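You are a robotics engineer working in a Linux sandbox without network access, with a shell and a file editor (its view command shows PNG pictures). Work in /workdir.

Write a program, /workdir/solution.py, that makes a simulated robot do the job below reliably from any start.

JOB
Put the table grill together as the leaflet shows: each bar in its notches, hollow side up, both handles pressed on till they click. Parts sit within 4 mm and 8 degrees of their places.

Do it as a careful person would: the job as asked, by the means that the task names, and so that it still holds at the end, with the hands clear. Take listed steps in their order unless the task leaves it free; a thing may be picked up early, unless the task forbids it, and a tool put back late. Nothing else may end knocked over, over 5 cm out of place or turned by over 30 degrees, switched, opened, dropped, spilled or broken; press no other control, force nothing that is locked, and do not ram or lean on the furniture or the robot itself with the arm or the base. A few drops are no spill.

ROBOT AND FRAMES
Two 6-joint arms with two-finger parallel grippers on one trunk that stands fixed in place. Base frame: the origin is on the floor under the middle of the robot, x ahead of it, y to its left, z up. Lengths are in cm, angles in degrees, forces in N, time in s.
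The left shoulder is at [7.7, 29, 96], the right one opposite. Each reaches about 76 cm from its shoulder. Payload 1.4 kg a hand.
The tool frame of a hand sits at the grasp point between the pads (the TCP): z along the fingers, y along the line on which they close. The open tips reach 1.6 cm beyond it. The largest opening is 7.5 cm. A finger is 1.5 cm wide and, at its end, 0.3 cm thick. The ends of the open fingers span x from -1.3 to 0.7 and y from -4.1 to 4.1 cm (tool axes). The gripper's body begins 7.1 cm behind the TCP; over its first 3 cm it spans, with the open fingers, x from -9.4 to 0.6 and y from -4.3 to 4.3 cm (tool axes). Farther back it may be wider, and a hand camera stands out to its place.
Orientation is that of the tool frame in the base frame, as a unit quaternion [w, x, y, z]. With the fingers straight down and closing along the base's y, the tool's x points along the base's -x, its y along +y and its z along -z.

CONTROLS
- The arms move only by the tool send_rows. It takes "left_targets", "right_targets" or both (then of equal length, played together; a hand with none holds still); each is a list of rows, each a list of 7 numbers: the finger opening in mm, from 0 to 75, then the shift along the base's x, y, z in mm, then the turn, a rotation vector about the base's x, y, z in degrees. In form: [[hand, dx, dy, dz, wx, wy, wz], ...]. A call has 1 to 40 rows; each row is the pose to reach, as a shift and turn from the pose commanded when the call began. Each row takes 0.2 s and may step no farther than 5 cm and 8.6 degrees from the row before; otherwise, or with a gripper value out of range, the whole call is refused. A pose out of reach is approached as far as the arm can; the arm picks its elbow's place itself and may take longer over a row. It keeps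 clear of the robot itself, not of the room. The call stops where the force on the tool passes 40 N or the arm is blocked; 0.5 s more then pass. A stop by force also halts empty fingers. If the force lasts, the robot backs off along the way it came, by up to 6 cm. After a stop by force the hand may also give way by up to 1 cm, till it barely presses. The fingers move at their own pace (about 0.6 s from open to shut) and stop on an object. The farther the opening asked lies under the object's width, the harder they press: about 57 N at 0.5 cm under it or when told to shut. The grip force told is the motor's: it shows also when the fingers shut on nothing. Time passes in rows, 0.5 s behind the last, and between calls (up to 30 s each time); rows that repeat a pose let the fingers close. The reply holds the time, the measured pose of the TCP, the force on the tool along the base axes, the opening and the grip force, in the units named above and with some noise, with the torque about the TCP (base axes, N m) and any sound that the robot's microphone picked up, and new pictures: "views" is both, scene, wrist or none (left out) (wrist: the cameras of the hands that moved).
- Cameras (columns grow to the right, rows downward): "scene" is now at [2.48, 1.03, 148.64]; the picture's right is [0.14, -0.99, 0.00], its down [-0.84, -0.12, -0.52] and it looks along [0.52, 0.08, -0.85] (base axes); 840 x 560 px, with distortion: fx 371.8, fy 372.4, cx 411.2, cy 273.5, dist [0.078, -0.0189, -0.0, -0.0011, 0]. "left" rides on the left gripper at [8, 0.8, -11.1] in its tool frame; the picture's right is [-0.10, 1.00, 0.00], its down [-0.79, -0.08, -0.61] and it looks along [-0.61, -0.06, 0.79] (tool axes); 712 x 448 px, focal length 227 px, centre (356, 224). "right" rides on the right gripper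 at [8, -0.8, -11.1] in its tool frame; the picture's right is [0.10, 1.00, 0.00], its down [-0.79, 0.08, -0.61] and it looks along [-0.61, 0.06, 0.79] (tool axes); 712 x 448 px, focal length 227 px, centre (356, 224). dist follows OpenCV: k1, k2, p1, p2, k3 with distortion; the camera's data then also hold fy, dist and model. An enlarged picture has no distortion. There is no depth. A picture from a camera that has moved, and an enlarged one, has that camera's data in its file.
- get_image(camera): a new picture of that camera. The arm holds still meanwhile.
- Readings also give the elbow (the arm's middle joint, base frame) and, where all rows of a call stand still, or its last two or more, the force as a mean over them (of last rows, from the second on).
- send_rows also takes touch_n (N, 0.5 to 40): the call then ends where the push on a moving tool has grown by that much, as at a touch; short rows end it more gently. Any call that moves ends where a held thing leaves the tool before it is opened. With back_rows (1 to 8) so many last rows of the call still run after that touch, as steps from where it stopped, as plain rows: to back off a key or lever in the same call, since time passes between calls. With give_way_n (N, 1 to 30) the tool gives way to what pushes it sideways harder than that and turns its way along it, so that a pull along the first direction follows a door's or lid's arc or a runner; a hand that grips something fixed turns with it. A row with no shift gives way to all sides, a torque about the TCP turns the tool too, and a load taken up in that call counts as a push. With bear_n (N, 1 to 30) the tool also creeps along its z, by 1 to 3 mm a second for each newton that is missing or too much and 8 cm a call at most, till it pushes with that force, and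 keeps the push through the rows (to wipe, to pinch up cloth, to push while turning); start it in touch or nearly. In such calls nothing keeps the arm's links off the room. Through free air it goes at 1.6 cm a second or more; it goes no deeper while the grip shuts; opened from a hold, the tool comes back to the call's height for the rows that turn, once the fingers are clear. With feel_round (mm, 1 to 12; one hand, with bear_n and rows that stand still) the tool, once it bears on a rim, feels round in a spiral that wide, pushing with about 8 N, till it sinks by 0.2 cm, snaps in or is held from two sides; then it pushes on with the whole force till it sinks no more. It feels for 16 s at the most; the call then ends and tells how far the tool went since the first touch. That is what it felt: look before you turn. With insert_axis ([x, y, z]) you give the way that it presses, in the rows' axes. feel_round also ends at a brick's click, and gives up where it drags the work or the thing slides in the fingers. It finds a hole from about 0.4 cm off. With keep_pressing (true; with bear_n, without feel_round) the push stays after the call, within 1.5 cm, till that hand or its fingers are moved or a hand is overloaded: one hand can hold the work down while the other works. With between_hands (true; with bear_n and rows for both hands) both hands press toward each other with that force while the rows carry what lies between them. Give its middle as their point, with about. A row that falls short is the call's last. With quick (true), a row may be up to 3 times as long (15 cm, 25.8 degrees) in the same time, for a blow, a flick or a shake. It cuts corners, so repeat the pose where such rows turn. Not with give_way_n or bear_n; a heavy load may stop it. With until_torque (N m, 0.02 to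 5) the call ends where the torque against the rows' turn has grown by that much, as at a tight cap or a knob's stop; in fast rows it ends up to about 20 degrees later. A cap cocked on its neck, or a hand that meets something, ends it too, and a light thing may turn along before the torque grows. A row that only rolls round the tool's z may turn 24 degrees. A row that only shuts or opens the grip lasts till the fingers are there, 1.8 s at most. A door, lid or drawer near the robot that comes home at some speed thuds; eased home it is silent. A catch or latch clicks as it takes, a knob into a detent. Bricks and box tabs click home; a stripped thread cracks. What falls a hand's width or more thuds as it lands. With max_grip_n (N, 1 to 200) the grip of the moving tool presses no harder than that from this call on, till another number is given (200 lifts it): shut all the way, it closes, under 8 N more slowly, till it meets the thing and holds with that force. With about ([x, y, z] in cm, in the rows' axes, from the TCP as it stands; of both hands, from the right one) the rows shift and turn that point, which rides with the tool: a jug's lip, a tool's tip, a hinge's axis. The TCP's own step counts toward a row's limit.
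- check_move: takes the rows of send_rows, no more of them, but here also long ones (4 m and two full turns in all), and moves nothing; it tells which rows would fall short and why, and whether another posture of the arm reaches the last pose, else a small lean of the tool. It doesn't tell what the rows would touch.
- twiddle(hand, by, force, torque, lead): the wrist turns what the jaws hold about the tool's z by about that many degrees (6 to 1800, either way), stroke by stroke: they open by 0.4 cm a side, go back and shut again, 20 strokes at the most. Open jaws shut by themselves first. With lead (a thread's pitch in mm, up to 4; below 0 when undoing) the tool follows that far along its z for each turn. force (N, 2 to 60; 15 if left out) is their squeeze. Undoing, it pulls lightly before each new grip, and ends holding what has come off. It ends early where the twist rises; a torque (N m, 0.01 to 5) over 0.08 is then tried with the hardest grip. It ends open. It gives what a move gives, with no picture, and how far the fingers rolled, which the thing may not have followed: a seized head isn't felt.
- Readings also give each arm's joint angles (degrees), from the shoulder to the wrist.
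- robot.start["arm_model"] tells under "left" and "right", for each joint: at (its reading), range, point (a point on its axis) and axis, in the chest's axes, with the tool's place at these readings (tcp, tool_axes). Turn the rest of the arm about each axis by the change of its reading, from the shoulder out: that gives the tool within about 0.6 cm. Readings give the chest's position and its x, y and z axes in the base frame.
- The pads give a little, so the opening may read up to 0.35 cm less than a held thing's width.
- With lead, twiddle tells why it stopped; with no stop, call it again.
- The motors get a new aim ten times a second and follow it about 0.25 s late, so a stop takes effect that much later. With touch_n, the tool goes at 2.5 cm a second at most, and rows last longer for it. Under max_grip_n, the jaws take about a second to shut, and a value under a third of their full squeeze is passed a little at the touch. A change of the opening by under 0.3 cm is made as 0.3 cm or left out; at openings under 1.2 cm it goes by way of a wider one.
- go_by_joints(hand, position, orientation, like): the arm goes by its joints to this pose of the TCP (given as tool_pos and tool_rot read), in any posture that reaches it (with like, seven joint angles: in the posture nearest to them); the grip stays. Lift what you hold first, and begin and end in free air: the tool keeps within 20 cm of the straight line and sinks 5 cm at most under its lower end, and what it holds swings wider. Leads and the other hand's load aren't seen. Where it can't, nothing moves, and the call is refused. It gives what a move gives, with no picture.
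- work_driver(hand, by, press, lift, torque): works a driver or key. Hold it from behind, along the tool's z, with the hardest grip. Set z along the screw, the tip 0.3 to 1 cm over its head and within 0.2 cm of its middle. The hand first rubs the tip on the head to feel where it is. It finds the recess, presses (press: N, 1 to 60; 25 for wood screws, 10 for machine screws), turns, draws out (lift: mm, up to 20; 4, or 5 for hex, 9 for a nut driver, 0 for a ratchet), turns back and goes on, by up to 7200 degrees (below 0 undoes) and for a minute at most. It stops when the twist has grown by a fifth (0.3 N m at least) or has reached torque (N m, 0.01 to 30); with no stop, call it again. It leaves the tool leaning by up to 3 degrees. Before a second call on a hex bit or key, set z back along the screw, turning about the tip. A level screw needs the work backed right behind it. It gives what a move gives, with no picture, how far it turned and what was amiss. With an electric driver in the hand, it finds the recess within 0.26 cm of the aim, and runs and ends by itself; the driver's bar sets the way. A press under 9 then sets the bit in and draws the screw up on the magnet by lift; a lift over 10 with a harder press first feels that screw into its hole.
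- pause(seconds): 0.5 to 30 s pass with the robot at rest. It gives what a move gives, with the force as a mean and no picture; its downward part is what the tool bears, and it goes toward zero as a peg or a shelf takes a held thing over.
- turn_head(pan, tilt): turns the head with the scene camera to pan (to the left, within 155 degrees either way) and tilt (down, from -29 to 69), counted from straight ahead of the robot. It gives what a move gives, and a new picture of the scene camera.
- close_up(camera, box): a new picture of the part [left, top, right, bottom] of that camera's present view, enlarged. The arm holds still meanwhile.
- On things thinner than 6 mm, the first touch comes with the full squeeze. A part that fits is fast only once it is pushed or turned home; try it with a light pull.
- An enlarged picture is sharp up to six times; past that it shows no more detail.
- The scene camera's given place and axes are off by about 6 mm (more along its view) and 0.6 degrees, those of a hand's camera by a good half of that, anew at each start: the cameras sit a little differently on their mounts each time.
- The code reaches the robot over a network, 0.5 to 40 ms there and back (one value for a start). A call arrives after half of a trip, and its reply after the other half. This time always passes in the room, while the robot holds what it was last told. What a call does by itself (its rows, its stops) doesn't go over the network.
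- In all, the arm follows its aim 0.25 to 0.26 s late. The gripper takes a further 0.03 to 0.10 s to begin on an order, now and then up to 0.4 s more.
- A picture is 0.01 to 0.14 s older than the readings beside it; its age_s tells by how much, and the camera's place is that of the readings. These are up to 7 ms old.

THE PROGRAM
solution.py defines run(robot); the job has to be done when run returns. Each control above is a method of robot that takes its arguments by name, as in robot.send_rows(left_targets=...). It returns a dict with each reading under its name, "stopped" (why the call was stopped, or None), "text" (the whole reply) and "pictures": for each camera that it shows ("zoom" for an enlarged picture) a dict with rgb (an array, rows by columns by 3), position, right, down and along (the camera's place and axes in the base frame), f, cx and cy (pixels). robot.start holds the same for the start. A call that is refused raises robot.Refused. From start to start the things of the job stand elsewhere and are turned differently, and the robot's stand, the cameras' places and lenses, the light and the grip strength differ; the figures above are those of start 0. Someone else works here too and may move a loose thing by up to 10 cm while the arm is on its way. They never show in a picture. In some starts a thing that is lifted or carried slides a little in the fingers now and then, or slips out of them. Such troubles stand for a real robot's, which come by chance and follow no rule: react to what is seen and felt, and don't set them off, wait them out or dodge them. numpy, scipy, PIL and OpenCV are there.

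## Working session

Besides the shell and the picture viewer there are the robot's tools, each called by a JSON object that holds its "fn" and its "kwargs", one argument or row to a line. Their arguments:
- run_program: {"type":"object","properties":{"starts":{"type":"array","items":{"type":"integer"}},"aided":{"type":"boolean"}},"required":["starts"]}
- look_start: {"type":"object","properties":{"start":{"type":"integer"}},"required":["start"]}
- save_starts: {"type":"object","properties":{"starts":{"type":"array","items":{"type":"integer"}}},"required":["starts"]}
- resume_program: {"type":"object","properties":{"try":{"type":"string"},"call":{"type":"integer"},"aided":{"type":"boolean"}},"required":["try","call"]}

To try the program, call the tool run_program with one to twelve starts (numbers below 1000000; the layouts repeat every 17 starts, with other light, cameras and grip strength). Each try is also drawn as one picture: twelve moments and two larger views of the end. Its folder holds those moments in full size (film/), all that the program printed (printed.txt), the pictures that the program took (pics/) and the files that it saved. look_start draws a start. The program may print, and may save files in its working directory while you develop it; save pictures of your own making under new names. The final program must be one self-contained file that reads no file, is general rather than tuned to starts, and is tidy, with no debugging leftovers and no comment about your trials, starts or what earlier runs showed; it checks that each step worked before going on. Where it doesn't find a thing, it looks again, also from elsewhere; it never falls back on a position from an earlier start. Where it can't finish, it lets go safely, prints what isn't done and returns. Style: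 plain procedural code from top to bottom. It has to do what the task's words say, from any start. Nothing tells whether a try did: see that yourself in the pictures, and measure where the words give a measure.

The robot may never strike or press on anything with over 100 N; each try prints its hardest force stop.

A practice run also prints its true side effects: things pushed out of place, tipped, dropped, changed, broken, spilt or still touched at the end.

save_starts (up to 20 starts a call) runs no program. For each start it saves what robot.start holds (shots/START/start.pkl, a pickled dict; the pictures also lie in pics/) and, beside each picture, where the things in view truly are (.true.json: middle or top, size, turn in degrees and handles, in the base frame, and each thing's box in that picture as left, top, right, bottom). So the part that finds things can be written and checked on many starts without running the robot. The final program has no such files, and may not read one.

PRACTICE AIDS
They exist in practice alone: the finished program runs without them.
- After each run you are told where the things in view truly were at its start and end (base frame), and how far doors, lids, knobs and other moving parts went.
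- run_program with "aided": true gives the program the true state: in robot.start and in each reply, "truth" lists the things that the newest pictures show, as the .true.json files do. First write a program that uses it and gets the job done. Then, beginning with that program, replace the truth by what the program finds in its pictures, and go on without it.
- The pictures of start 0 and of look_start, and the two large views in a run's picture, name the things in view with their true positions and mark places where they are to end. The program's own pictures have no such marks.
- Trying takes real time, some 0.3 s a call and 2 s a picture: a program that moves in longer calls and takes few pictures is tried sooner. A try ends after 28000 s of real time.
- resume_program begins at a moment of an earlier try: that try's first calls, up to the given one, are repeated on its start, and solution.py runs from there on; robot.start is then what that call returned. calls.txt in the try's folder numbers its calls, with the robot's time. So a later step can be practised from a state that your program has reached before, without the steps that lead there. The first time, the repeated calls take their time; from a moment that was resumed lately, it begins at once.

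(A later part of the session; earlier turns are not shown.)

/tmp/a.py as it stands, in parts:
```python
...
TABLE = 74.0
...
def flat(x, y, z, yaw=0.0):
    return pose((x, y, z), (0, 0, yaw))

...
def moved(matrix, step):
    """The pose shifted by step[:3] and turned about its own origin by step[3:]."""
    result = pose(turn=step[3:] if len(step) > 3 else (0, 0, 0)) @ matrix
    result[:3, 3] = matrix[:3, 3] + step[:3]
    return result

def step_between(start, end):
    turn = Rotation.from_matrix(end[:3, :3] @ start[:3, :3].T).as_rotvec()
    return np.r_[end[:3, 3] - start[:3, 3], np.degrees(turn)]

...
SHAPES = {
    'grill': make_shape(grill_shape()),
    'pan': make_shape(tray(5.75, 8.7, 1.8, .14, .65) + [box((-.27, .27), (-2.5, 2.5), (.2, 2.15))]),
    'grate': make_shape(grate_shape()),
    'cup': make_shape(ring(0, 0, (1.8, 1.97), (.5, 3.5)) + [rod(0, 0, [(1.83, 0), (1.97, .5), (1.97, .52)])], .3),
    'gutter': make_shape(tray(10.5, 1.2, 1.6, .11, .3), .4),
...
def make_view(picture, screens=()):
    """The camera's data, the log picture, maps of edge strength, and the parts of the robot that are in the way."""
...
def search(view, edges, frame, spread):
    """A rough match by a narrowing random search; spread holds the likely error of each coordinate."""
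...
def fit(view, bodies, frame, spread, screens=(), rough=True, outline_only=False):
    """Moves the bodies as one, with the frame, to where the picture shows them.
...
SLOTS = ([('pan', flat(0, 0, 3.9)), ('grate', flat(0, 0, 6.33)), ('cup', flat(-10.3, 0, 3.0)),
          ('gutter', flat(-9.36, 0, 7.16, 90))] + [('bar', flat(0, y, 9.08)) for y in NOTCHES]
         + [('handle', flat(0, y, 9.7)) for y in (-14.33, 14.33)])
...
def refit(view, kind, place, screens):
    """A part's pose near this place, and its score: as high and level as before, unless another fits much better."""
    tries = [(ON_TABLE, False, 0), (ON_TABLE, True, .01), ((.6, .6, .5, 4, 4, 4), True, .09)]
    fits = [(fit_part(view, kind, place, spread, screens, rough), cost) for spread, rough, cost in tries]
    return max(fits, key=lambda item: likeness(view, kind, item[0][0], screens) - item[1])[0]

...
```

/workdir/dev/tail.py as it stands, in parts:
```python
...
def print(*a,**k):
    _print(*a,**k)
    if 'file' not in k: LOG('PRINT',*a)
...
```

{"fn": "run_program", "kwargs": {
  "starts": [93,94,95,96,97,98,99,100]
}}

```text
start 93: the program ran to its end; ended at 931 s after 472 calls; force stops 0; side effects: none; picture: runs/049_start93/film.png
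truly, at the start (base frame, cm): table grill middle [55.2, 10.4, 79.2], turned -89.0 degrees; ash pan middle [59.6, 41.7, 75.1], turned -94.0 degrees; coal grate middle [62.7, -24.3, 75.1], turned -71.0 degrees; grease cup middle [37.7, -30.8, 75.8], turned -175.0 degrees; grease gutter middle [36.6, 5.1, 74.8], turned -75.0 degrees; grill bar middle [41.5, 29.5, 75.0], turned -90.0 degrees; grill bar middle [41.5, 34.5, 75.0], turned -90.0 degrees; grill bar middle [36.3, 47.3, 75.0], turned 1.0 degrees; grill bar middle [40.1, -9.6, 75.0], turned -89.0 degrees; grill bar middle [40.9, -15.8, 75.0], turned -90.0 degrees; grill bar middle [41.5, -19.5, 75.0], turned -90.0 degrees; wooden handle middle [36.8, 20.4, 75.5], turned -168.0 degrees; wooden handle middle [42.7, 41.2, 75.5], turned -139.0 degrees; long mixer tube middle [40.0, -37.0, 77.7], turned -90.0 degrees
truly, at the end (base frame, cm): table grill middle [55.2, 10.4, 79.2], turned -89.0 degrees; ash pan middle [57.7, 10.4, 79.0], turned -89.0 degrees; coal grate middle [57.6, 10.4, 81.5], turned -89.0 degrees; grease cup middle [47.5, 10.2, 78.8], turned -99.0 degrees; grease gutter middle [48.3, 10.4, 82.0], turned -89.0 degrees; grill bar middle [57.5, 12.2, 84.1], turned -89.0 degrees; grill bar middle [57.5, 15.8, 84.1], turned -89.0 degrees; grill bar middle [57.4, 19.4, 84.1], turned -89.0 degrees; grill bar middle [57.5, 8.6, 84.1], turned -89.0 degrees; grill bar middle [57.7, 5.0, 84.1], turned -89.0 degrees; grill bar middle [57.7, 1.4, 84.1], turned -89.0 degrees; wooden handle middle [57.9, -3.9, 83.7], turned -104.0 degrees; wooden handle middle [57.4, 24.7, 83.7], turned 133.0 degrees; brass jet middle [38.0, -59.0, 75.1], turned -90.0 degrees; brass jet middle [38.0, -65.0, 75.1],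 turned -90.0 degrees; brass jet middle [38.0, -53.0, 75.1], turned -90.0 degrees

start 94: the program ran to its end; ended at 1189 s after 601 calls; force stops 0; side effects: none; picture: runs/049_start94/film.png
truly, at the start (base frame, cm): table grill middle [55.0, 5.0, 79.2], turned -90.0 degrees; ash pan middle [61.3, 36.9, 75.1], turned -79.0 degrees; coal grate middle [69.1, -23.7, 75.1], turned -173.0 degrees; grease cup middle [38.8, 2.9, 75.8], turned -156.0 degrees; grease gutter middle [31.2, 0.6, 74.8], turned -89.0 degrees; grill bar middle [41.5, 24.5, 75.0], turned -90.0 degrees; grill bar middle [39.3, 28.1, 75.0], turned -90.0 degrees; grill bar middle [40.2, 35.5, 75.0], turned -68.0 degrees; grill bar middle [41.7, -14.8, 75.0], turned -97.0 degrees; grill bar middle [39.4, -20.2, 75.0], turned -94.0 degrees; grill bar middle [41.8, -29.5, 75.0], turned -81.0 degrees; wooden handle middle [41.7, 20.1, 75.5], turned -173.0 degrees; wooden handle middle [39.0, 12.6, 75.5], turned -156.0 degrees; long mixer tube middle [40.0, -42.0, 77.7], turned -90.0 degrees
truly, at the end (base frame, cm): table grill middle [55.0, 5.0, 79.2], turned -90.0 degrees; ash pan middle [57.6, 5.0, 79.0], turned -90.0 degrees; coal grate middle [57.4, 5.1, 81.5], turned -90.0 degrees; grease cup middle [47.2, 5.1, 78.8], turned -66.0 degrees; grease gutter middle [48.3, 5.0, 82.0], turned -90.0 degrees; grill bar middle [57.4, 6.8, 84.1], turned -90.0 degrees; grill bar middle [57.3, 10.4, 84.1], turned -90.0 degrees; grill bar middle [57.3, 14.0, 84.1], turned -90.0 degrees; grill bar middle [57.3, 3.2, 84.1], turned -90.0 degrees; grill bar middle [57.3, -0.4, 84.1], turned -90.0 degrees; grill bar middle [57.3, -4.0, 84.1], turned -90.0 degrees; wooden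 handle middle [57.5, 19.3, 83.7], turned 139.0 degrees; wooden handle middle [57.5, -9.3, 83.7], turned -111.0 degrees; brass jet middle [38.0, -58.0, 75.1], turned -90.0 degrees; brass jet middle [38.0, -64.0, 75.1], turned -90.0 degrees; short mixer tube middle [38.0, -50.0, 76.5], turned -90.0 degrees
the bar slipped out of the fingers
the bar slipped out of the fingers

start 95: the program ran to its end; ended at 937 s after 479 calls; force stops 0; side effects: none; picture: runs/049_start95/film.png
truly, at the start (base frame, cm): table grill middle [59.6, -3.5, 79.2], turned -91.0 degrees; ash pan middle [66.5, 26.0, 75.1], turned -91.0 degrees; coal grate middle [76.3, -32.9, 75.1], turned -6.0 degrees; grease cup middle [44.5, -4.0, 75.8], turned 44.0 degrees; grease gutter middle [37.2, 0.7, 74.8], turned -97.0 degrees; grill bar middle [48.9, 33.6, 75.0], turned -77.0 degrees; grill bar middle [45.4, 19.9, 75.0], turned -91.0 degrees; grill bar middle [48.8, 24.6, 75.0], turned -85.0 degrees; grill bar middle [49.8, -25.2, 75.0], turned -87.0 degrees; grill bar middle [46.5, -29.5, 75.0], turned -90.0 degrees; grill bar middle [48.8, -38.0, 75.0], turned -82.0 degrees; wooden handle middle [43.3, 15.3, 75.5], turned -29.0 degrees; wooden handle middle [41.0, -16.5, 75.5], turned 162.0 degrees
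truly, at the end (base frame, cm): table grill middle [59.6, -3.5, 79.2], turned -91.0 degrees; ash pan middle [62.0, -3.5, 79.0], turned -91.0 degrees; coal grate middle [62.0, -3.6, 81.5], turned -91.0 degrees; grease cup middle [51.7, -3.4, 78.8], turned 8.0 degrees; grease gutter middle [52.7, -3.5, 82.0], turned -92.0 degrees; grill bar middle [62.2, 5.4, 84.1], turned -91.0 degrees; grill bar middle [61.9, -1.8, 84.1], turned -91.0 degrees; grill bar middle [62.0, 1.8, 84.1], turned -91.0 degrees; grill bar middle [61.8, -5.4, 84.1], turned -91.0 degrees; grill bar middle [61.7, -9.0, 84.1], turned -91.0 degrees; grill bar middle [61.6, -12.6, 84.1], turned -91.0 degrees; wooden handle middle [62.4, 10.7, 83.7], turned 99.0 degrees; wooden handle middle [61.7, -17.9, 83.7], turned -132.0 degrees; short mixer tube middle [43.0, -60.0, 76.5], turned -90.0 degrees; long mixer tube middle [45.0, -52.0, 77.7], turned -90.0 degrees; brass jet middle [43.0, -68.0, 75.1], turned -90.0 degrees

start 96: the program ran to its end; ended at 922 s after 472 calls; force stops 0; side effects: none; picture: runs/049_start96/film.png
truly, at the start (base frame, cm): table grill middle [60.1, 5.0, 79.2], turned -90.0 degrees; ash pan middle [64.2, 33.3, 75.1], turned -89.0 degrees; coal grate middle [67.7, -25.1, 75.1], turned 86.0 degrees; grease cup middle [46.1, 9.6, 75.8], turned 180.0 degrees; grease gutter middle [40.2, 7.2, 74.8], turned -91.0 degrees; grill bar middle [46.7, 25.0, 75.0], turned -87.0 degrees; grill bar middle [46.4, 30.7, 75.0], turned -91.0 degrees; grill bar middle [46.5, 34.5, 75.0], turned -90.0 degrees; grill bar middle [45.5, -14.8, 75.0], turned -89.0 degrees; grill bar middle [46.3, -22.0, 75.0], turned -84.0 degrees; grill bar middle [45.2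, -30.7, 75.0], turned 67.0 degrees; wooden handle middle [51.6, 46.5, 75.5], turned -8.0 degrees; wooden handle middle [38.8, 44.4, 75.5], turned 106.0 degrees; long mixer tube middle [45.0, -42.0, 77.7], turned -90.0 degrees; short mixer tube middle [43.0, -50.0, 76.5], turned -90.0 degrees; long mixer tube middle [52.0, -47.0, 77.7], turned -90.0 degrees
truly, at the end (base frame, cm): table grill middle [60.1, 5.0, 79.2], turned -90.0 degrees; ash pan middle [62.4, 4.9, 79.0], turned -90.0 degrees; coal grate middle [62.4, 5.1, 81.5], turned 90.0 degrees; grease cup middle [52.1, 5.0, 78.8], turned -161.0 degrees; grease gutter middle [53.2, 5.1, 82.0], turned -90.0 degrees; grill bar middle [62.3, 6.8, 84.1], turned -90.0 degrees; grill bar middle [62.3, 10.4, 84.1], turned -90.0 degrees; grill bar middle [62.3, 14.0, 84.1], turned -90.0 degrees; grill bar middle [62.3, 3.2, 84.1], turned -90.0 degrees; grill bar middle [62.3, -0.4, 84.1], turned -90.0 degrees; grill bar middle [62.3, -4.0, 84.1], turned 90.0 degrees; wooden handle middle [62.5, 19.3, 83.7], turned 108.0 degrees; wooden handle middle [62.5, -9.3, 83.7], turned -135.0 degrees; brass jet middle [43.0, -58.0, 75.1], turned -90.0 degrees; short mixer tube middle [43.0, -50.0, 76.5], turned -90.0 degrees; brass jet middle [43.0, -64.0, 75.1], turned -90.0 degrees

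start 97: the program ran to its end; ended at 889 s after 451 calls; force stops 0; side effects: none; picture: runs/049_start97/film.png
truly, at the start (base frame, cm): table grill middle [56.4, 4.8, 79.2], turned -94.0 degrees; ash pan middle [61.6, 33.7, 75.1], turned -94.0 degrees; coal grate middle [68.7, -30.1, 75.1], turned -80.0 degrees; grease cup middle [41.1, -10.3, 75.8], turned -82.0 degrees; grease gutter middle [31.6, 10.1, 74.8], turned 80.0 degrees; grill bar middle [41.5, 24.5, 75.0], turned -90.0 degrees; grill bar middle [42.5, 30.0, 75.0], turned -95.0 degrees; grill bar middle [40.4, 35.9, 75.0], turned -93.0 degrees; grill bar middle [48.5, -35.7, 75.0], turned 91.0 degrees; grill bar middle [43.4, -16.4, 75.0], turned -98.0 degrees; grill bar middle [43.2, -27.3, 75.0], turned -66.0 degrees; wooden handle middle [46.1, 45.2, 75.5], turned 53.0 degrees; wooden handle middle [41.0, 1.6, 75.5], turned -69.0 degrees; long mixer tube middle [40.0, -42.0, 77.7], turned -90.0 degrees; long mixer tube middle [47.0, -47.0, 77.7], turned -90.0 degrees; short mixer tube middle [38.0, -50.0, 76.5], turned -90.0 degrees
truly, at the end (base frame, cm): table grill middle [56.4, 4.8, 79.2], turned -94.0 degrees; ash pan middle [58.9, 4.6, 79.0], turned -94.0 degrees; coal grate middle [59.1, 4.9, 81.5], turned -94.0 degrees; grease cup middle [48.5, 5.4, 78.8], turned -13.0 degrees; grease gutter middle [49.5, 5.3, 82.0], turned 87.0 degrees; grill bar middle [58.7, 6.5, 84.1], turned -94.0 degrees; grill bar middle [59.0, 10.1, 84.1], turned -94.0 degrees; grill bar middle [59.2, 13.7, 84.1], turned -94.0 degrees; grill bar middle [58.1, -4.3, 84.1], turned 86.0 degrees; grill bar middle [58.5, 2.9, 84.1], turned -94.0 degrees; grill bar middle [58.3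, -0.7, 84.1], turned -94.0 degrees; wooden handle middle [59.7, 18.9, 83.7], turned 97.0 degrees; wooden handle middle [57.9, -9.6, 83.7], turned -125.0 degrees; brass jet middle [38.0, -58.0, 75.1], turned -90.0 degrees; short mixer tube middle [38.0, -50.0, 76.5], turned -90.0 degrees; brass jet middle [38.0, -64.0, 75.1], turned -90.0 degrees
the bar slipped out of the fingers
the right arm stopped in row 20 (right hand): the arm was blocked; the commanded pose is now the measured one

start 98: the program ran to its end; ended at 1054 s after 542 calls; force stops 0; side effects: none; picture: runs/049_start98/film.png
truly, at the start (base frame, cm): table grill middle [60.0, 0.0, 79.2], turned -90.0 degrees; ash pan middle [65.6, 27.9, 75.1], turned -83.0 degrees; coal grate middle [77.3, -31.8, 75.1], turned 88.0 degrees; grease cup middle [54.3, -38.9, 75.8], turned 134.0 degrees; grease gutter middle [38.3, -4.1, 74.8], turned -96.0 degrees; grill bar middle [45.9, 20.0, 75.0], turned -86.0 degrees; grill bar middle [44.5, 28.0, 75.0], turned -98.0 degrees; grill bar middle [50.7, 41.5, 75.0], turned -92.0 degrees; grill bar middle [44.4, -20.3, 75.0], turned -87.0 degrees; grill bar middle [46.2, -24.7, 75.0], turned -88.0 degrees; grill bar middle [53.8, -31.0, 75.0], turned -90.0 degrees; wooden handle middle [45.1, -1.4, 75.5], turned -167.0 degrees; wooden handle middle [37.8, 12.3, 75.5], turned -130.0 degrees; long mixer tube middle [45.0, -47.0, 77.7], turned -90.0 degrees; short mixer tube middle [43.0, -55.0, 76.5], turned -90.0 degrees; brass jet middle [43.0, -63.0, 75.1], turned -90.0 degrees
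truly, at the end (base frame, cm): table grill middle [60.0, 0.0, 79.2], turned -90.0 degrees; ash pan middle [62.5, 0.0, 79.0], turned -91.0 degrees; coal grate middle [62.5, -0.1, 81.5], turned 90.0 degrees; grease cup middle [52.2, -0.1, 78.8], turned 123.0 degrees; grease gutter middle [53.3, -0.1, 82.0], turned -91.0 degrees; grill bar middle [62.3, 1.8, 84.1], turned -90.0 degrees; grill bar middle [62.3, 5.4, 84.1], turned -90.0 degrees; grill bar middle [62.6, 9.0, 84.1], turned -90.0 degrees; grill bar middle [62.3, -1.8, 84.1], turned -90.0 degrees; grill bar middle [62.3, -5.4, 84.1], turned -90.0 degrees; grill bar middle [62.4, -9.0, 84.1], turned -90.0 degrees; wooden handle middle [62.5, -14.3, 83.7], turned -124.0 degrees; wooden handle middle [62.5, 14.3, 83.7], turned 132.0 degrees; short mixer tube middle [43.0, -55.0, 76.5], turned -90.0 degrees; brass jet middle [43.0, -63.0, 75.1], turned -90.0 degrees; brass jet middle [43.0, -69.0, 75.1], turned -90.0 degrees

start 99: the program ran to its end; ended at 1032 s after 517 calls; force stops 0; side effects: none; picture: runs/049_start99/film.png
truly, at the start (base frame, cm): table grill middle [59.5, 14.4, 79.2], turned -90.0 degrees; ash pan middle [67.5, 45.1, 75.1], turned -92.0 degrees; coal grate middle [77.8, -13.9, 75.1], turned 173.0 degrees; grease cup middle [44.8, 11.7, 75.8], turned 9.0 degrees; grease gutter middle [38.6, 15.1, 74.8], turned -91.0 degrees; grill bar middle [46.4, 53.1, 75.0], turned 117.0 degrees; grill bar middle [46.6, 40.1, 75.0], turned -86.0 degrees; grill bar middle [46.5, 44.5, 75.0], turned -90.0 degrees; grill bar middle [49.5, -5.8, 75.0], turned -91.0 degrees; grill bar middle [55.3, -14.2, 75.0], turned -89.0 degrees; grill bar middle [53.4, -24.2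, 75.0], turned -99.0 degrees; wooden handle middle [45.0, 33.7, 75.5], turned 174.0 degrees; wooden handle middle [39.7, 0.2, 75.5], turned 173.0 degrees; short mixer tube middle [43.0, -40.0, 76.5], turned -90.0 degrees; long mixer tube middle [45.0, -32.0, 77.7], turned -90.0 degrees; brass jet middle [43.0, -48.0, 75.1], turned -90.0 degrees
truly, at the end (base frame, cm): table grill middle [59.5, 14.4, 79.2], turned -90.0 degrees; ash pan middle [61.9, 14.4, 79.0], turned -89.0 degrees; coal grate middle [62.0, 14.3, 81.5], turned -90.0 degrees; grease cup middle [51.6, 14.4, 78.8], turned 21.0 degrees; grease gutter middle [52.8, 14.4, 82.0], turned -90.0 degrees; grill bar middle [61.7, 23.4, 84.1], turned 90.0 degrees; grill bar middle [61.8, 16.2, 84.1], turned -90.0 degrees; grill bar middle [61.7, 19.8, 84.1], turned -90.0 degrees; grill bar middle [61.8, 12.6, 84.1], turned -90.0 degrees; grill bar middle [61.8, 9.0, 84.1], turned 90.0 degrees; grill bar middle [62.0, 5.4, 84.1], turned -90.0 degrees; wooden handle middle [61.9, 28.7, 83.7], turned 129.0 degrees; wooden handle middle [62.1, 0.1, 83.7], turned -110.0 degrees; brass jet middle [43.0, -60.0, 75.1], turned -90.0 degrees; brass jet middle [43.0, -54.0, 75.1], turned -90.0 degrees; brass jet middle [43.0, -48.0, 75.1], turned -90.0 degrees
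the right arm stopped in row 15 (right hand): the arm was blocked; the commanded pose is now the measured one

start 100: the program ran to its end; ended at 894 s after 443 calls; force stops 0; side effects: none; picture: runs/049_start100/film.png
truly, at the start (base frame, cm): table grill middle [56.9, 4.4, 79.2], turned -90.0 degrees; ash pan middle [62.3, 34.1, 75.1], turned -89.0 degrees; coal grate middle [69.0, -29.7, 75.1], turned -178.0 degrees; grease cup middle [40.7, -6.9, 75.8], turned 102.0 degrees; grease gutter middle [31.6, 5.5, 74.8], turned -93.0 degrees; grill bar middle [41.5, 24.5, 75.0], turned -90.0 degrees; grill bar middle [44.9, 31.6, 75.0], turned -90.0 degrees; grill bar middle [43.9, 42.0, 75.0], turned 131.0 degrees; grill bar middle [39.1, -15.2, 75.0], turned -91.0 degrees; grill bar middle [43.7, -23.4, 75.0], turned -87.0 degrees; grill bar middle [40.6, -31.5, 75.0], turned -104.0 degrees; wooden handle middle [39.8, 14.5, 75.5], turned -77.0 degrees; wooden handle middle [39.5, 4.5, 75.5], turned -27.0 degrees; long mixer tube middle [40.0, -42.0, 77.7], turned -90.0 degrees; long mixer tube middle [47.0, -47.0, 77.7], turned -90.0 degrees; short mixer tube middle [38.0, -50.0, 76.5], turned -90.0 degrees
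truly, at the end (base frame, cm): table grill middle [56.9, 4.4, 79.2], turned -90.0 degrees; ash pan middle [59.3, 4.4, 79.0], turned -90.0 degrees; coal grate middle [59.3, 4.5, 81.5], turned -90.0 degrees; grease cup middle [49.0, 4.5, 78.8], turned -176.0 degrees; grease gutter middle [49.9, 4.5, 82.0], turned -90.0 degrees; grill bar middle [59.2, 6.2, 84.1], turned -90.0 degrees; grill bar middle [59.1, 9.8, 84.1], turned -90.0 degrees; grill bar middle [59.1, 13.4, 84.1], turned 90.0 degrees; grill bar middle [59.1, 2.6, 84.1], turned -90.0 degrees; grill bar middle [59.2, -1.0, 84.1], turned -90.0 degrees; grill bar middle [59.2, -4.6, 84.1], turned -90.0 degrees; wooden handle middle [59.3, 18.7, 83.7], turned 100.0 degrees; wooden handle middle [59.4, -9.9, 83.7], turned -121.0 degrees; brass jet middle [38.0, -64.0, 75.1], turned -90.0 degrees; brass jet middle [38.0, -58.0, 75.1], turned -90.0 degrees; short mixer tube middle [38.0, -50.0, 76.5], turned -90.0 degrees
```

View /workdir/runs/049_start97/film.png

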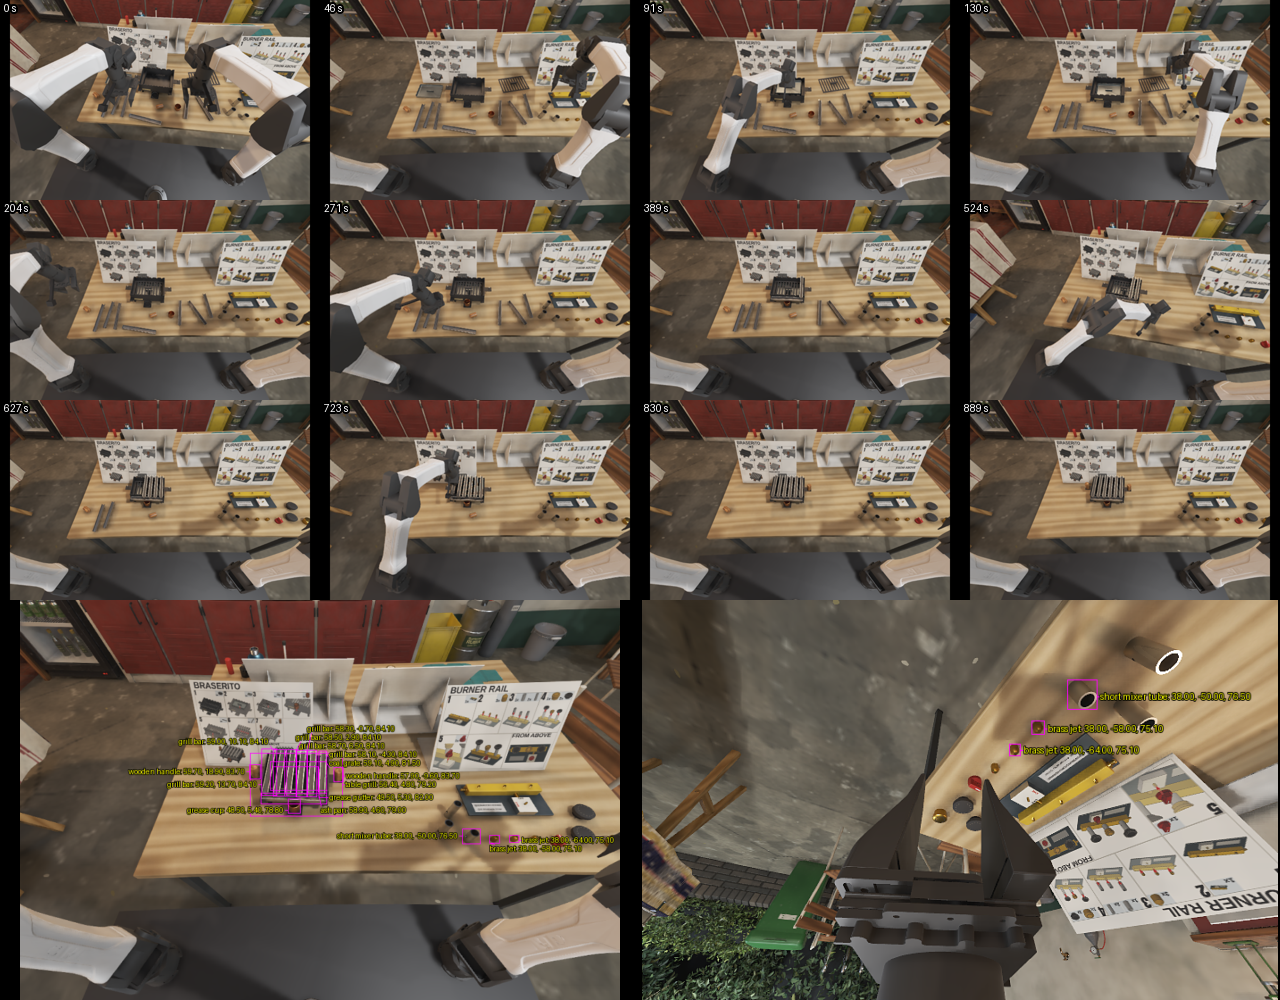

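```bash
cd /workdir; ls runs/049_start97; cat runs/049_start97/printed.txt; ls runs/049_start97/pics | grep -v json | head -70 | tr '\n' ' '; echo; sed -n 1,140p runs/049_start97/calls.txt | cut -c1-90 | awk '{printf "%s | ", $0} NR%3==0{print ""}'; cat dev/base.py; cat dev/tail.py | head -80
```

```text
calls.txt
film
film.png
pics
printed.txt
solution.py
the bar slipped out of the fingers
the right arm stopped in row 20 (right hand): the arm was blocked; the commanded pose is now the measured one
000_left.png 000_right.png 000_scene.png 006_scene.png 007_zoom.png 008_zoom.png 012_left.png 020_right.png 028_scene.png 029_zoom.png 030_zoom.png 031_zoom.png 036_left.png 039_left.png 045_left.png 049_left.png 053_left.png 065_left.png 072_scene.png 073_zoom.png 074_zoom.png 075_zoom.png 079_right.png 083_right.png 090_right.png 094_right.png 098_right.png 111_right.png 118_scene.png 119_zoom.png 120_zoom.png 121_zoom.png 126_left.png 128_left.png 135_left.png 139_left.png 142_left.png 148_left.png 155_scene.png 156_zoom.png 157_zoom.png 158_zoom.png 163_left.png 165_left.png 173_left.png 176_left.png 179_left.png 189_left.png 196_scene.png 197_zoom.png 198_zoom.png 199_zoom.png 202_right.png 204_right.png 211_right.png 214_right.png 217_right.png 225_right.png 232_scene.png 233_zoom.png 234_zoom.png 235_zoom.png 238_right.png 240_right.png 247_right.png 250_right.png 254_right.png 261_right.png 267_scene.png 268_zoom.png 
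1 1.8 s go_by_joints | 2 2.5 s go_by_joints | 3 4.3 s go_by_joints | 
4 5.1 s go_by_joints | 5 6.2 s turn_head | 6 6.2 s close_up | 
7 6.3 s close_up | 8 18.1 s send_rows | 9 22.1 s send_rows | 
10 22.1 s get_image | 11 27.2 s send_rows | 12 31.1 s send_rows | 
13 31.9 s go_by_joints | 14 36.6 s send_rows | 15 41.2 s send_rows | 
16 41.2 s get_image | 17 46.4 s send_rows | 18 50.9 s send_rows | 
19 51.7 s go_by_joints | 20 52.4 s go_by_joints | 21 53.1 s go_by_joints | 
22 54.2 s turn_head | 23 54.2 s close_up | 24 54.3 s close_up | 
25 62.1 s close_up | 26 67.5 s send_rows | 27 70.0 s send_rows | 
28 70.1 s get_image | 29 72.6 s send_rows | 30 72.6 s get_image | 
31 74.6 s send_rows | 32 76.4 s send_rows | 33 77.5 s send_rows | 
34 79.5 s send_rows | 35 79.5 s get_image | 36 85.3 s send_rows | 
37 86.8 s send_rows | 38 86.8 s get_image | 39 89.6 s send_rows | 
40 90.9 s send_rows | 41 91.0 s get_image | 42 92.7 s send_rows | 
43 94.3 s send_rows | 44 95.6 s send_rows | 45 97.0 s send_rows | 
46 98.3 s send_rows | 47 99.7 s send_rows | 48 101.8 s send_rows | 
49 103.0 s send_rows | 50 106.7 s send_rows | 51 106.8 s get_image | 
52 111.9 s send_rows | 53 116.4 s send_rows | 54 117.2 s go_by_joints | 
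55 117.9 s go_by_joints | 56 118.9 s turn_head | 57 119.0 s close_up | 
58 119.0 s close_up | 59 124.5 s close_up | 60 130.3 s send_rows | 
61 133.1 s send_rows | 62 133.1 s get_image | 63 135.9 s send_rows | 
64 137.3 s send_rows | 65 137.3 s get_image | 66 139.7 s send_rows | 
67 141.2 s send_rows | 68 142.6 s send_rows | 69 144.2 s send_rows | 
70 146.4 s send_rows | 71 146.4 s get_image | 72 152.7 s send_rows | 
73 154.4 s send_rows | 74 154.4 s get_image | 75 156.6 s send_rows | 
76 157.9 s send_rows | 77 159.3 s send_rows | 78 159.3 s get_image | 
79 161.3 s send_rows | 80 162.7 s send_rows | 81 164.0 s send_rows | 
82 165.6 s send_rows | 83 166.9 s send_rows | 84 168.3 s send_rows | 
85 169.7 s send_rows | 86 171.8 s send_rows | 87 172.9 s send_rows | 
88 176.5 s send_rows | 89 176.5 s get_image | 90 178.2 s go_by_joints | 
91 182.9 s send_rows | 92 187.5 s send_rows | 93 188.6 s send_rows | 
94 189.4 s go_by_joints | 95 190.4 s turn_head | 96 190.5 s close_up | 
97 190.5 s close_up | 98 196.3 s close_up | 99 204.1 s send_rows | 
100 208.6 s send_rows | 101 210.9 s send_rows | 102 210.9 s get_image | 
103 213.3 s send_rows | 104 213.4 s get_image | 105 215.2 s send_rows | 
106 216.6 s send_rows | 107 218.3 s send_rows | 108 219.5 s send_rows | 
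109 221.4 s send_rows | 110 221.4 s get_image | 111 227.1 s send_rows | 
112 230.0 s send_rows | 113 230.1 s get_image | 114 232.3 s send_rows | 
115 233.9 s send_rows | 116 233.9 s get_image | 117 235.7 s send_rows | 
118 237.9 s send_rows | 119 239.2 s send_rows | 120 241.4 s send_rows | 
121 241.4 s get_image | 122 246.6 s send_rows | 123 251.2 s send_rows | 
124 252.3 s send_rows | 125 253.0 s go_by_joints | 126 253.8 s go_by_joints | 
127 254.8 s turn_head | 128 254.9 s close_up | 129 254.9 s close_up | 
130 260.3 s close_up | 131 266.0 s send_rows | 132 270.6 s send_rows | 
133 274.3 s send_rows | 134 274.4 s get_image | 135 277.1 s send_rows | 
136 277.1 s get_image | 137 279.2 s send_rows | 138 281.0 s send_rows | 
139 282.3 s send_rows | 140 283.7 s send_rows | import pickle,glob,sys,numpy as np
exec(''.join(open(f).read()+'\n' for f in sorted(glob.glob('/workdir/src/p?.py'))))
np.set_printoptions(precision=2,suppress=True,linewidth=200)
def shp(items,gap): return [(SHAPES[n] if n!='x' else hand_shape(round(gap,1),False),p) for n,p in items]
def frames(pat):
    for f in sorted(glob.glob('/workdir/runs/%s/f[0-9]*.pkl'%pat)):
        p,F,T=pickle.load(open(f,'rb'));yield f[14:-4],p,F,T
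def sub(kind,keep):
    s=SHAPES[kind];return {**s,**{k:s[k][keep] for k in ('points','along','normal','normal2','smooth')}}
# ---- practice only
import time as _t, pickle as _pk
_L=open('log.txt','w');_S={'n':0,'view':None,'t0':_t.time(),'t':0,'truth':None}
np.set_printoptions(precision=2,suppress=True,linewidth=200)
def LOG(*a): print('%4d %4d'%(_t.time()-_S['t0'],_S['t']),*a,file=_L,flush=True)
def _name(shape): return next((k for k,v in SHAPES.items() if v is shape),'x')
def _flush():
    v=_S['view']
    if v is not None and v.get('_items'):
        sc=2 if v['size'][0]<900 else 1
        im=np.clip(np.exp(v['image'])-20,0,255);im=(255*(im/255)**.65).astype(np.uint8)[:,:,::-1];im=cv2.resize(im,None,fx=sc,fy=sc,interpolation=cv2.INTER_CUBIC)
        for px,col in v['_items']:
            for u,w in px: cv2.circle(im,(int(round(((u+.5)*sc-.5)*8)),int(round(((w+.5)*sc-.5)*8))),7,col,-1,cv2.LINE_AA,3)
        cv2.imwrite('v%03d.jpg'%v['_n'],im,[cv2.IMWRITE_JPEG_QUALITY,88])
_mv=make_view
def make_view(p,*a):
    v=_mv(p,*a);v['_p']=dict(p,rgb=np.uint8(p['rgb']));v['_f']=[];v['_n']=_S['n'];v['_items']=[];_S['view']=v;return v
_fit=fit
def fit(view,bodies,frame,spread,screens=(),rough=True,outline_only=False):
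    f,s=_fit(view,bodies,frame,spread,screens,rough,outline_only)
    if not np.any(spread): pass
    elif not _S.get('quiet'):
        _S['view']=view;view['_f'].append(dict(cam=view['pose'],bodies=[(_name(a),b) for a,b in bodies],frame=frame,spread=spread,screens=[(_name(a),b) for a,b in screens],out=f,score=s,gap=_S.get('gap')));_pk.dump((view['_p'],view['_f'],_S['truth']),open('f%03d.pkl'%view['_n'],'wb'))
        ch=f@inv(frame);e=visible_edges(view,[(a,ch@b) for a,b in bodies],screens,outline_only)
        LOG('  v%03d fit'%view['_n'],_name(bodies[0][0]),len(bodies),'%.2f'%s,len(e),step_between(frame,f))
        if s>.3: view['_items'].append((project(view,e[:,:3]),(0,0,255) if _name(bodies[0][0])=='grill' else (0,255,0)));_S['view']=view;_flush()
    return f,s
_si=sightings
def _clean(ts): return [dict(t,seen_in=None) for t in ts]
def _list(ts): return ' '.join('%s%s(%.0f,%.0f,%.0f%s)'%(t['kind'][:3],'*'*bool(t['seen_in']),*t['pose'][:2,3],yaw_of(t['pose']),' r%.0f'%_roll(t['pose']) if abs(_roll(t['pose']))>5 else '') for t in ts)
def sightings(view,things,fallen):
    _S['quiet']=1
    if not fallen and (_S.get('keep') or 'by_hand' in view): _pk.dump((view['_p'],view['pose'],_clean(things),_S['truth'],[(_name(a),b) for a,b in view['screens']]),open('s%03d.pkl'%view['_n'],'wb'))
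    r=_si(view,things,fallen);_S['quiet']=0
    if not missing(things): return r
    new=completed(things,r)[len(things):];m=missing(things+new)
    view['_items']+=[(project(view,visible_edges(view,bodies_of([t]))[:,:3]),(255,255,0)) for t in new];_S['view']=view;_flush();_S['view']=None
    LOG('FALLEN' if fallen else 'table','HAND%d'%view['_n'] if 'by_hand' in view else '',_list(things[:1]+new),'MISSING' if m else '',*m);return r
_su=survey
def survey(robot,world,failures):
    _su(robot,world,failures)
    if any(t['seen_in'] for t in world['things']): LOG('table ALL',_list(t for t in world['things'] if t['slot'] is None),*missing(world['things']))
def _desc(T):
    y,l,p=Rotation.from_matrix(T[:3,:3]).as_euler('ZXY',degrees=True);return '(%.1f %.1f %.1f y%d t%d l%d)'%(*T[:3,3],round(y),round(180-p%360),round(l))
_pm=plan_move
def plan_move(world,thing,goal,*a):
    L=_pm(world,thing,goal,*a)
    LOG('PLAN',thing['kind'],'%.1f'%L['cost'],*((L['arm']['name'],_desc(L['take']),_desc(L['leave']),'stopover'*int(L['stopover'])) if np.isfinite(L['cost']) else ()));return L
_gl=glide
def glide(robot,arm,joints,*a,**k):
    goal=carried(arm,joints);b=step_between(carried(arm),goal);q=arm['joints'];_gl(robot,arm,joints,*a,**k);LOG('    glide',b[:3],'left',step_between(carried(arm),goal)[:3],'want',joints-q,'short',joints-arm['joints'])
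_tr=approach
def approach(robot,world,arm,goal):
    _S['rt']=[];_tr(robot,world,arm,goal);LOG('   travel',_desc(goal),step_between(true_pose(arm),goal),'q',arm['joints'].round(),*_S['rt'][-2:])
_rt=route
def route(arm,goal,level,points):
    r=_rt(arm,goal,level,points);_S['rt'].append('L%.1f:%.1f'%(level-TABLE,r[0]));return r
_sf=set_fingers
def set_fingers(robot,arm,o):
    _sf(robot,arm,o);LOG('  fingers',o,arm['gap'],_S['last'][arm['name']+'_grasp_force'])
_lo=locate
def locate(arm,*a):
    p=true_pose(arm);_S['gap']=arm['gap'];r=_lo(arm,*a);_D.append(dict(t='loc',arm=arm['name'],q=arm['joints'],pose=true_pose(arm),n=_S['n'],k=len(a[2])));LOG('   locate',step_between(p,true_pose(arm)),'err',arm['error']);return r
_D=[]
_dr=drive
def drive(robot,arm,path,free=True):
    q,c,x=arm['joints'],arm['command'],arm['extra'].copy();_dr(robot,arm,path,free)
    _D.append(dict(t='drv',arm=arm['name'],q0=q,c0=c,path=np.array(path),x=x,hold=arm['hold'],m=arm['motors'],q=arm['joints'],free=free,load=arm['load'] and arm['load']['kind'],n=_S['n'],F=_S['last'][arm['name']+'_ft_force']))
def _cmp(k,P,grill):
    T=_S['truth']
    if T and any(t['name']=='table grill' for t in T):
        g=[t for t in T if t['name']=='table grill'][0];G=flat(*g['centre'][:2],TABLE,g['yaw']+90)@flat(2.45,0,0)
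        c=apply(inv(grill)@P,np.array([0,0,{'pan':1.075,'grate':1.15,'cup':1.75,'gutter':.8,'bar':1.06,'handle':0}[k]]))
        u=min([(norm(apply(inv(G),np.array(t['centre']))-c),i) for i,t in enumerate(T) if t['name'].split()[-1]==k],default=None)
        if u: t=T[u[1]];return 'est %s est-true %s yaw %.0f/%.0f tilt %.0f/%.0f'%(c,c-apply(inv(G),np.array(t['centre'])),(yaw_of(inv(grill)@P)+45)%90-45,(t['yaw']-g['yaw']+45)%90-45,np.degrees(np.arccos(min(1,P[2,2]))),t['tilt'])
    return 'est %s tilt %.0f'%((inv(grill)@P)[:3,3],np.degrees(np.arccos(min(1,P[2,2]))))
_ll=look_at_load
def look_at_load(robot,arm,lm,*a):
    h=arm['hold'];_ll(robot,arm,lm,*a);LOG('  LOAD',_S['n'],_cmp(arm['load']['kind'],carried(arm),lm[0]['pose']),'slid %.1f %.0f'%(norm(step_between(h,arm['hold'])[:3]),norm(step_between(h,arm['hold'])[3:])))
_sw=sits_well
```

```bash
cd /workdir; cat runs/049_start97/pics/111_right.json; cat runs/049_start97/pics/119_zoom.json; sed -n 80,140p dev/tail.py; for d in runs/04[0-8]_start* runs/03[3-9]_start*; do [ -f $d/log.txt ] && grep -h "SITS" $d/log.txt | head -2 | sed "s|^|${d:5} |"; done | head -5
```

```text
{"position": [44.35, 6.23, 94.28], "right": [0.0542, 0.9969, 0.0573], "down": [0.0642, -0.0607, 0.9961], "along": [0.9965, -0.0503, -0.0673], "f": 226.6, "cx": 356.0, "cy": 224.0, "age_s": 0.022}{"position": [2.95, 0.0, 149.09], "right": [0.0002, -1.0, 0.0], "down": [-0.8185, -0.0002, -0.5746], "along": [0.5746, 0.0001, -0.8185], "f": 862.8, "cx": 810.6, "cy": 249.7, "age_s": 0.045}_sw=sits_well
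def sits_well(robot,world,arm,thing,goal):
    lm=assembly(world);r=_sw(robot,world,arm,thing,goal);LOG('  SITS',r,_S['n'],thing['kind'],_cmp(thing['kind'],thing['pose'],lm[0]['pose']),'%.2f %.2f %.2f'%tuple(f['score'] for f in _S['view']['_f'][-3:]));return r
_pd=push_down
def push_down(robot,arm,f):
    a=carried(arm)[:3,3];_pd(robot,arm,f);LOG('  PUSH',f,a,carried(arm)[:3,3]-a,'clicked'*arm['clicked'])
_pa=plan_access
def plan_access(w,t):
    y=_pa(w,t);LOG('ACCESS',*(('%.1f'%y['cost'],[_desc(x) for x in y['path'][::max(1,len(y['path'])-1)]],[(b['kind'],b['pose'][:2,3]) for b in y['blockers']]) if y else ()));return y
def _roll(P): return np.degrees(np.arctan2(P[2,1],P[2,2]))
def _true(t):
    T=[u for u in _S['truth'] or [] if u['name'].split()[-1]==t['kind']];u=min(T,key=lambda u:norm(u['centre']-t['pose'][:3,3]),default=None)
    return u and (u['centre'],u['tilt'])
_fh=inspect
def inspect(robot,w,t):
    a=t['pose'];_S['quiet']=1;_S['lk']=[];r=_fh(robot,w,t);_S['quiet']=0;v=t['seen_in'] or _S['view'];_S['view']=v
    _pk.dump((v['_p'],v['pose'] if 'by_hand' in v else w['scene']['pose'],dict(t,pose=a,seen_in=None),_clean(all_but(w['things'],t)),_S['truth']),open('z%03d.pkl'%v['_n'],'wb'))
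    if 'by_hand' not in v: v['pose']=w['scene']['pose']
    v['_items'].append((project(v,visible_edges(v,bodies_of([t]))[:,:3]),(255,255,0)));_flush()
    LOG('  INSPECT',v['_n'],t['kind'],t['pose'][:3,3],'roll %.0f -> %.0f'%(_roll(a),_roll(t['pose'])),_true(t),*['%.0f:%.0f'%x for x in sorted(_S['lk'],key=lambda x:-x[1])[:6]]);return r
_lk=evidence
def evidence(view,kind,place,screens):
    r=_lk(view,kind,place,screens);_S.setdefault('lk',[]).append((_roll(place),r));return r
_lg=let_go
def let_go(arm):
    c=carried(arm);t=_lg(arm);LOG('  LETGO',t['kind'],c[:3,3]);return t
_wo=way_out
def way_out(w,a):
    r=_wo(w,a)
    if r: LOG('  WAYOUT',step_between(true_pose(a),r[-1])[:3])
    return r
_lw=lower
def lower(robot,arm,goal,nudge,lm):
    r=_lw(robot,arm,goal,nudge,lm);LOG('  LOWER',r,arm['load']['kind'],nudge[:2],step_between(goal,carried(arm)));return r
_print=print
def print(*a,**k):
    _print(*a,**k)
    if 'file' not in k: LOG('PRINT',*a)
class _R:
    def __init__(s,r): s.r=r;s.start=r.start;s.Refused=r.Refused
    def __getattr__(s,n):
        f=getattr(s.r,n)
        def g(*a,**k):
            r=f(*a,**k);_S['n']+=1;_S['t']=r.get('t',_S['t']);_S['last']=r
            if 'truth' in r and n in('get_image','turn_head'): _S['truth']=r['truth']
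            x=[l for l in r['text'].split('\n') if any(w in l for w in('sound','click','thud','heard','out of reach'))]
            if x or r.get('stopped'): LOG('  ##',_S['n'],r.get('stopped'),*x)
            if _S.get('verbose') and n=='send_rows':
                h='left' if 'left_targets' in k else 'right';LOG('    ',_S['n'],r[h+'_tool_pos'],r[h+'_ft_force'],r[h+'_joint angles'],r[h+'_opening'])
            return r
        return g
_adv=advance
def advance(robot,world,slot):
_run=run
def run(robot):
    try: _run(_R(robot))
    finally: _pk.dump(_D,open('D.pkl','wb'))
    import resource;LOG('END',resource.getrusage(0).ru_maxrss//1024,'MB')
047_start1065  493  178   SITS True 68 pan est [ 0.04 -0.03  3.9 ] tilt 2 0.73 0.73 0.75
047_start1065 1211  390   SITS True 154 grate est [0.12 0.02 6.33] tilt 0 0.71 0.72 0.71
047_start88  491  177   SITS True 78 pan est [0.19 0.08 3.9 ] tilt 1 0.77 0.78 0.79
047_start88  654  264   SITS True 114 grate est [ 0.17 -0.02  6.33] tilt 0 0.71 0.71 0.71
047_start89  399  126   SITS True 59 pan est [0.18 0.03 3.9 ] tilt 2 0.75 0.75 0.76
```

```bash
cd /workdir; python - <<'P'
import cv2,numpy as np
ims=[cv2.imread('runs/049_start97/pics/%s.png'%n) for n in ('094_right','098_right','111_right')]
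z=cv2.imread('runs/049_start97/pics/119_zoom.png');print(z.shape)
ims=[cv2.resize(i[20:340,130:590],None,fx=1.5,fy=1.5,interpolation=cv2.INTER_CUBIC) for i in ims]
h,w=ims[0].shape[:2]
ims.append(cv2.resize(z,(w,h)))
o=np.vstack([np.hstack(ims[:2]),np.hstack(ims[2:])])
cv2.imwrite('pics/o1.png',(255*(o/255)**.7).astype(np.uint8))
P
```

```text
(564, 840, 3)
```

View /workdir/pics/o1.png

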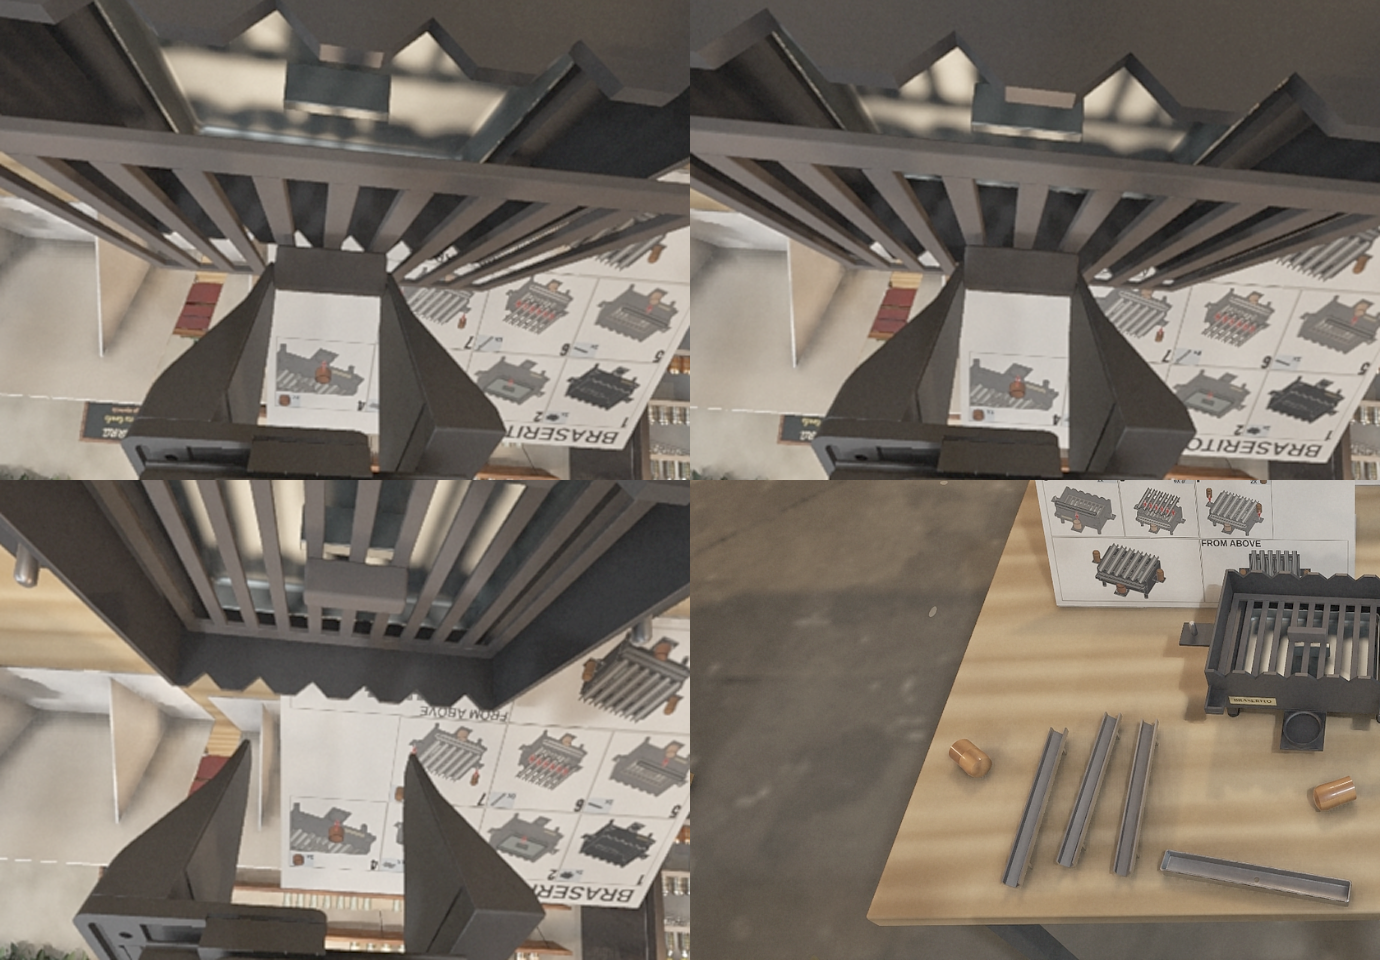

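```bash
cd /workdir; cat > dev/m97.py <<'P'
exec(open('/workdir/dev/base.py').read())
import json
def load(n):
    d=json.load(open('/workdir/runs/049_start97/pics/%s.json'%n));d['rgb']=cv2.imread('/workdir/runs/049_start97/pics/%s.png'%n)[:,:,::-1];return make_view(d)
G=flat(56.4,4.8,TABLE,-4)@flat(2.45,0,0)
for n in ['111_right','126_left','148_left','189_left','225_right','261_right']:
    v=load(n)
    goal=G@SLOTS[1][1]
    best=None
    for k in range(6):
        fr,s=fit(v,[(SHAPES['grill'],G)],v['pose'],(1.5,1.5,1.5,4,4,4),[(SHAPES['grate'],goal)])
        if best is None or s>best[1]: best=fr,s
    fr,s=best
    v['pose']=v['pose']@inv(fr)@v['pose']
    p,sc=refit(v,'grate',goal,[(SHAPES['grill'],G)])
    sight, drop = (p - v['pose'])[:3, 3], (goal - p)[2, 3]
    q=moved(p, sight * drop / sight[2])
    print(n,'%.2f %.2f'%(s,sc),step_between(SLOTS[1][1],inv(G)@p),step_between(SLOTS[1][1],inv(G)@q)[:3])
P
python dev/m97.py; for k in pan grate cup gutter; do echo $k; grep -h "SITS .* $k est" runs/03[0-9]_start*/log.txt runs/04*_start*/log.txt | python -c "
import sys,re,numpy as np
c={'pan':0,'grate':0,'cup':-10.3,'gutter':-9.36}['$k']
r=[]
for l in sys.stdin:
    m=re.search(r'SITS (\w+).*?est \[([^\]]*)\]',l);v=np.array(m[2].split(),float);r.append((m[1]=='True',v[0]-c,v[1]))
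r=np.array(r);ok=r[r[:,0]>0][:,1:];d=np.hypot(*ok.T)
print(len(r),'rejected',int((r[:,0]==0).sum()),'mean',ok.mean(0).round(2),'sd',ok.std(0).round(2),'top',np.sort(d)[-12:].round(2))"; done
```

```text
111_right 0.65 0.74 [ 0.06  0.19  0.18  0.15 -0.43 -0.25] [ 0.27  0.21 -0.  ]
126_left 0.79 0.00 [-0.  0. -0.  0.  0.  0.] [-0.  0. -0.]
148_left 0.67 0.54 [ 0.44  0.18  0.03 -0.08 -0.13 -0.53] [ 0.53  0.18 -0.  ]
189_left 0.68 0.67 [ 0.06  0.19  0.12  0.16 -0.33 -0.25] [ 0.29  0.19 -0.  ]
225_right 0.58 0.67 [ 0.41  0.32  0.02  0.51 -0.21  0.25] [ 0.43  0.33 -0.  ]
261_right 0.53 0.66 [-0.03  0.19  0.18  0.12 -0.45 -0.14] [ 0.21  0.27 -0.  ]
pan
76 rejected 1 mean [-0.04 -0.01] sd [0.12 0.05] top [0.18 0.19 0.19 0.19 0.2  0.21 0.21 0.22 0.22 0.23 0.32 0.33]
grate
76 rejected 2 mean [-0.02  0.02] sd [0.12 0.06] top [0.19 0.19 0.19 0.19 0.19 0.2  0.21 0.22 0.23 0.25 0.27 0.31]
cup
66 rejected 1 mean [-0.13 -0.01] sd [0.05 0.07] top [0.2  0.21 0.21 0.21 0.22 0.22 0.22 0.23 0.23 0.23 0.24 0.24]
gutter
66 rejected 2 mean [0.12 0.01] sd [0.08 0.09] top [0.22 0.22 0.22 0.24 0.25 0.25 0.25 0.25 0.26 0.26 0.28 0.29]
```

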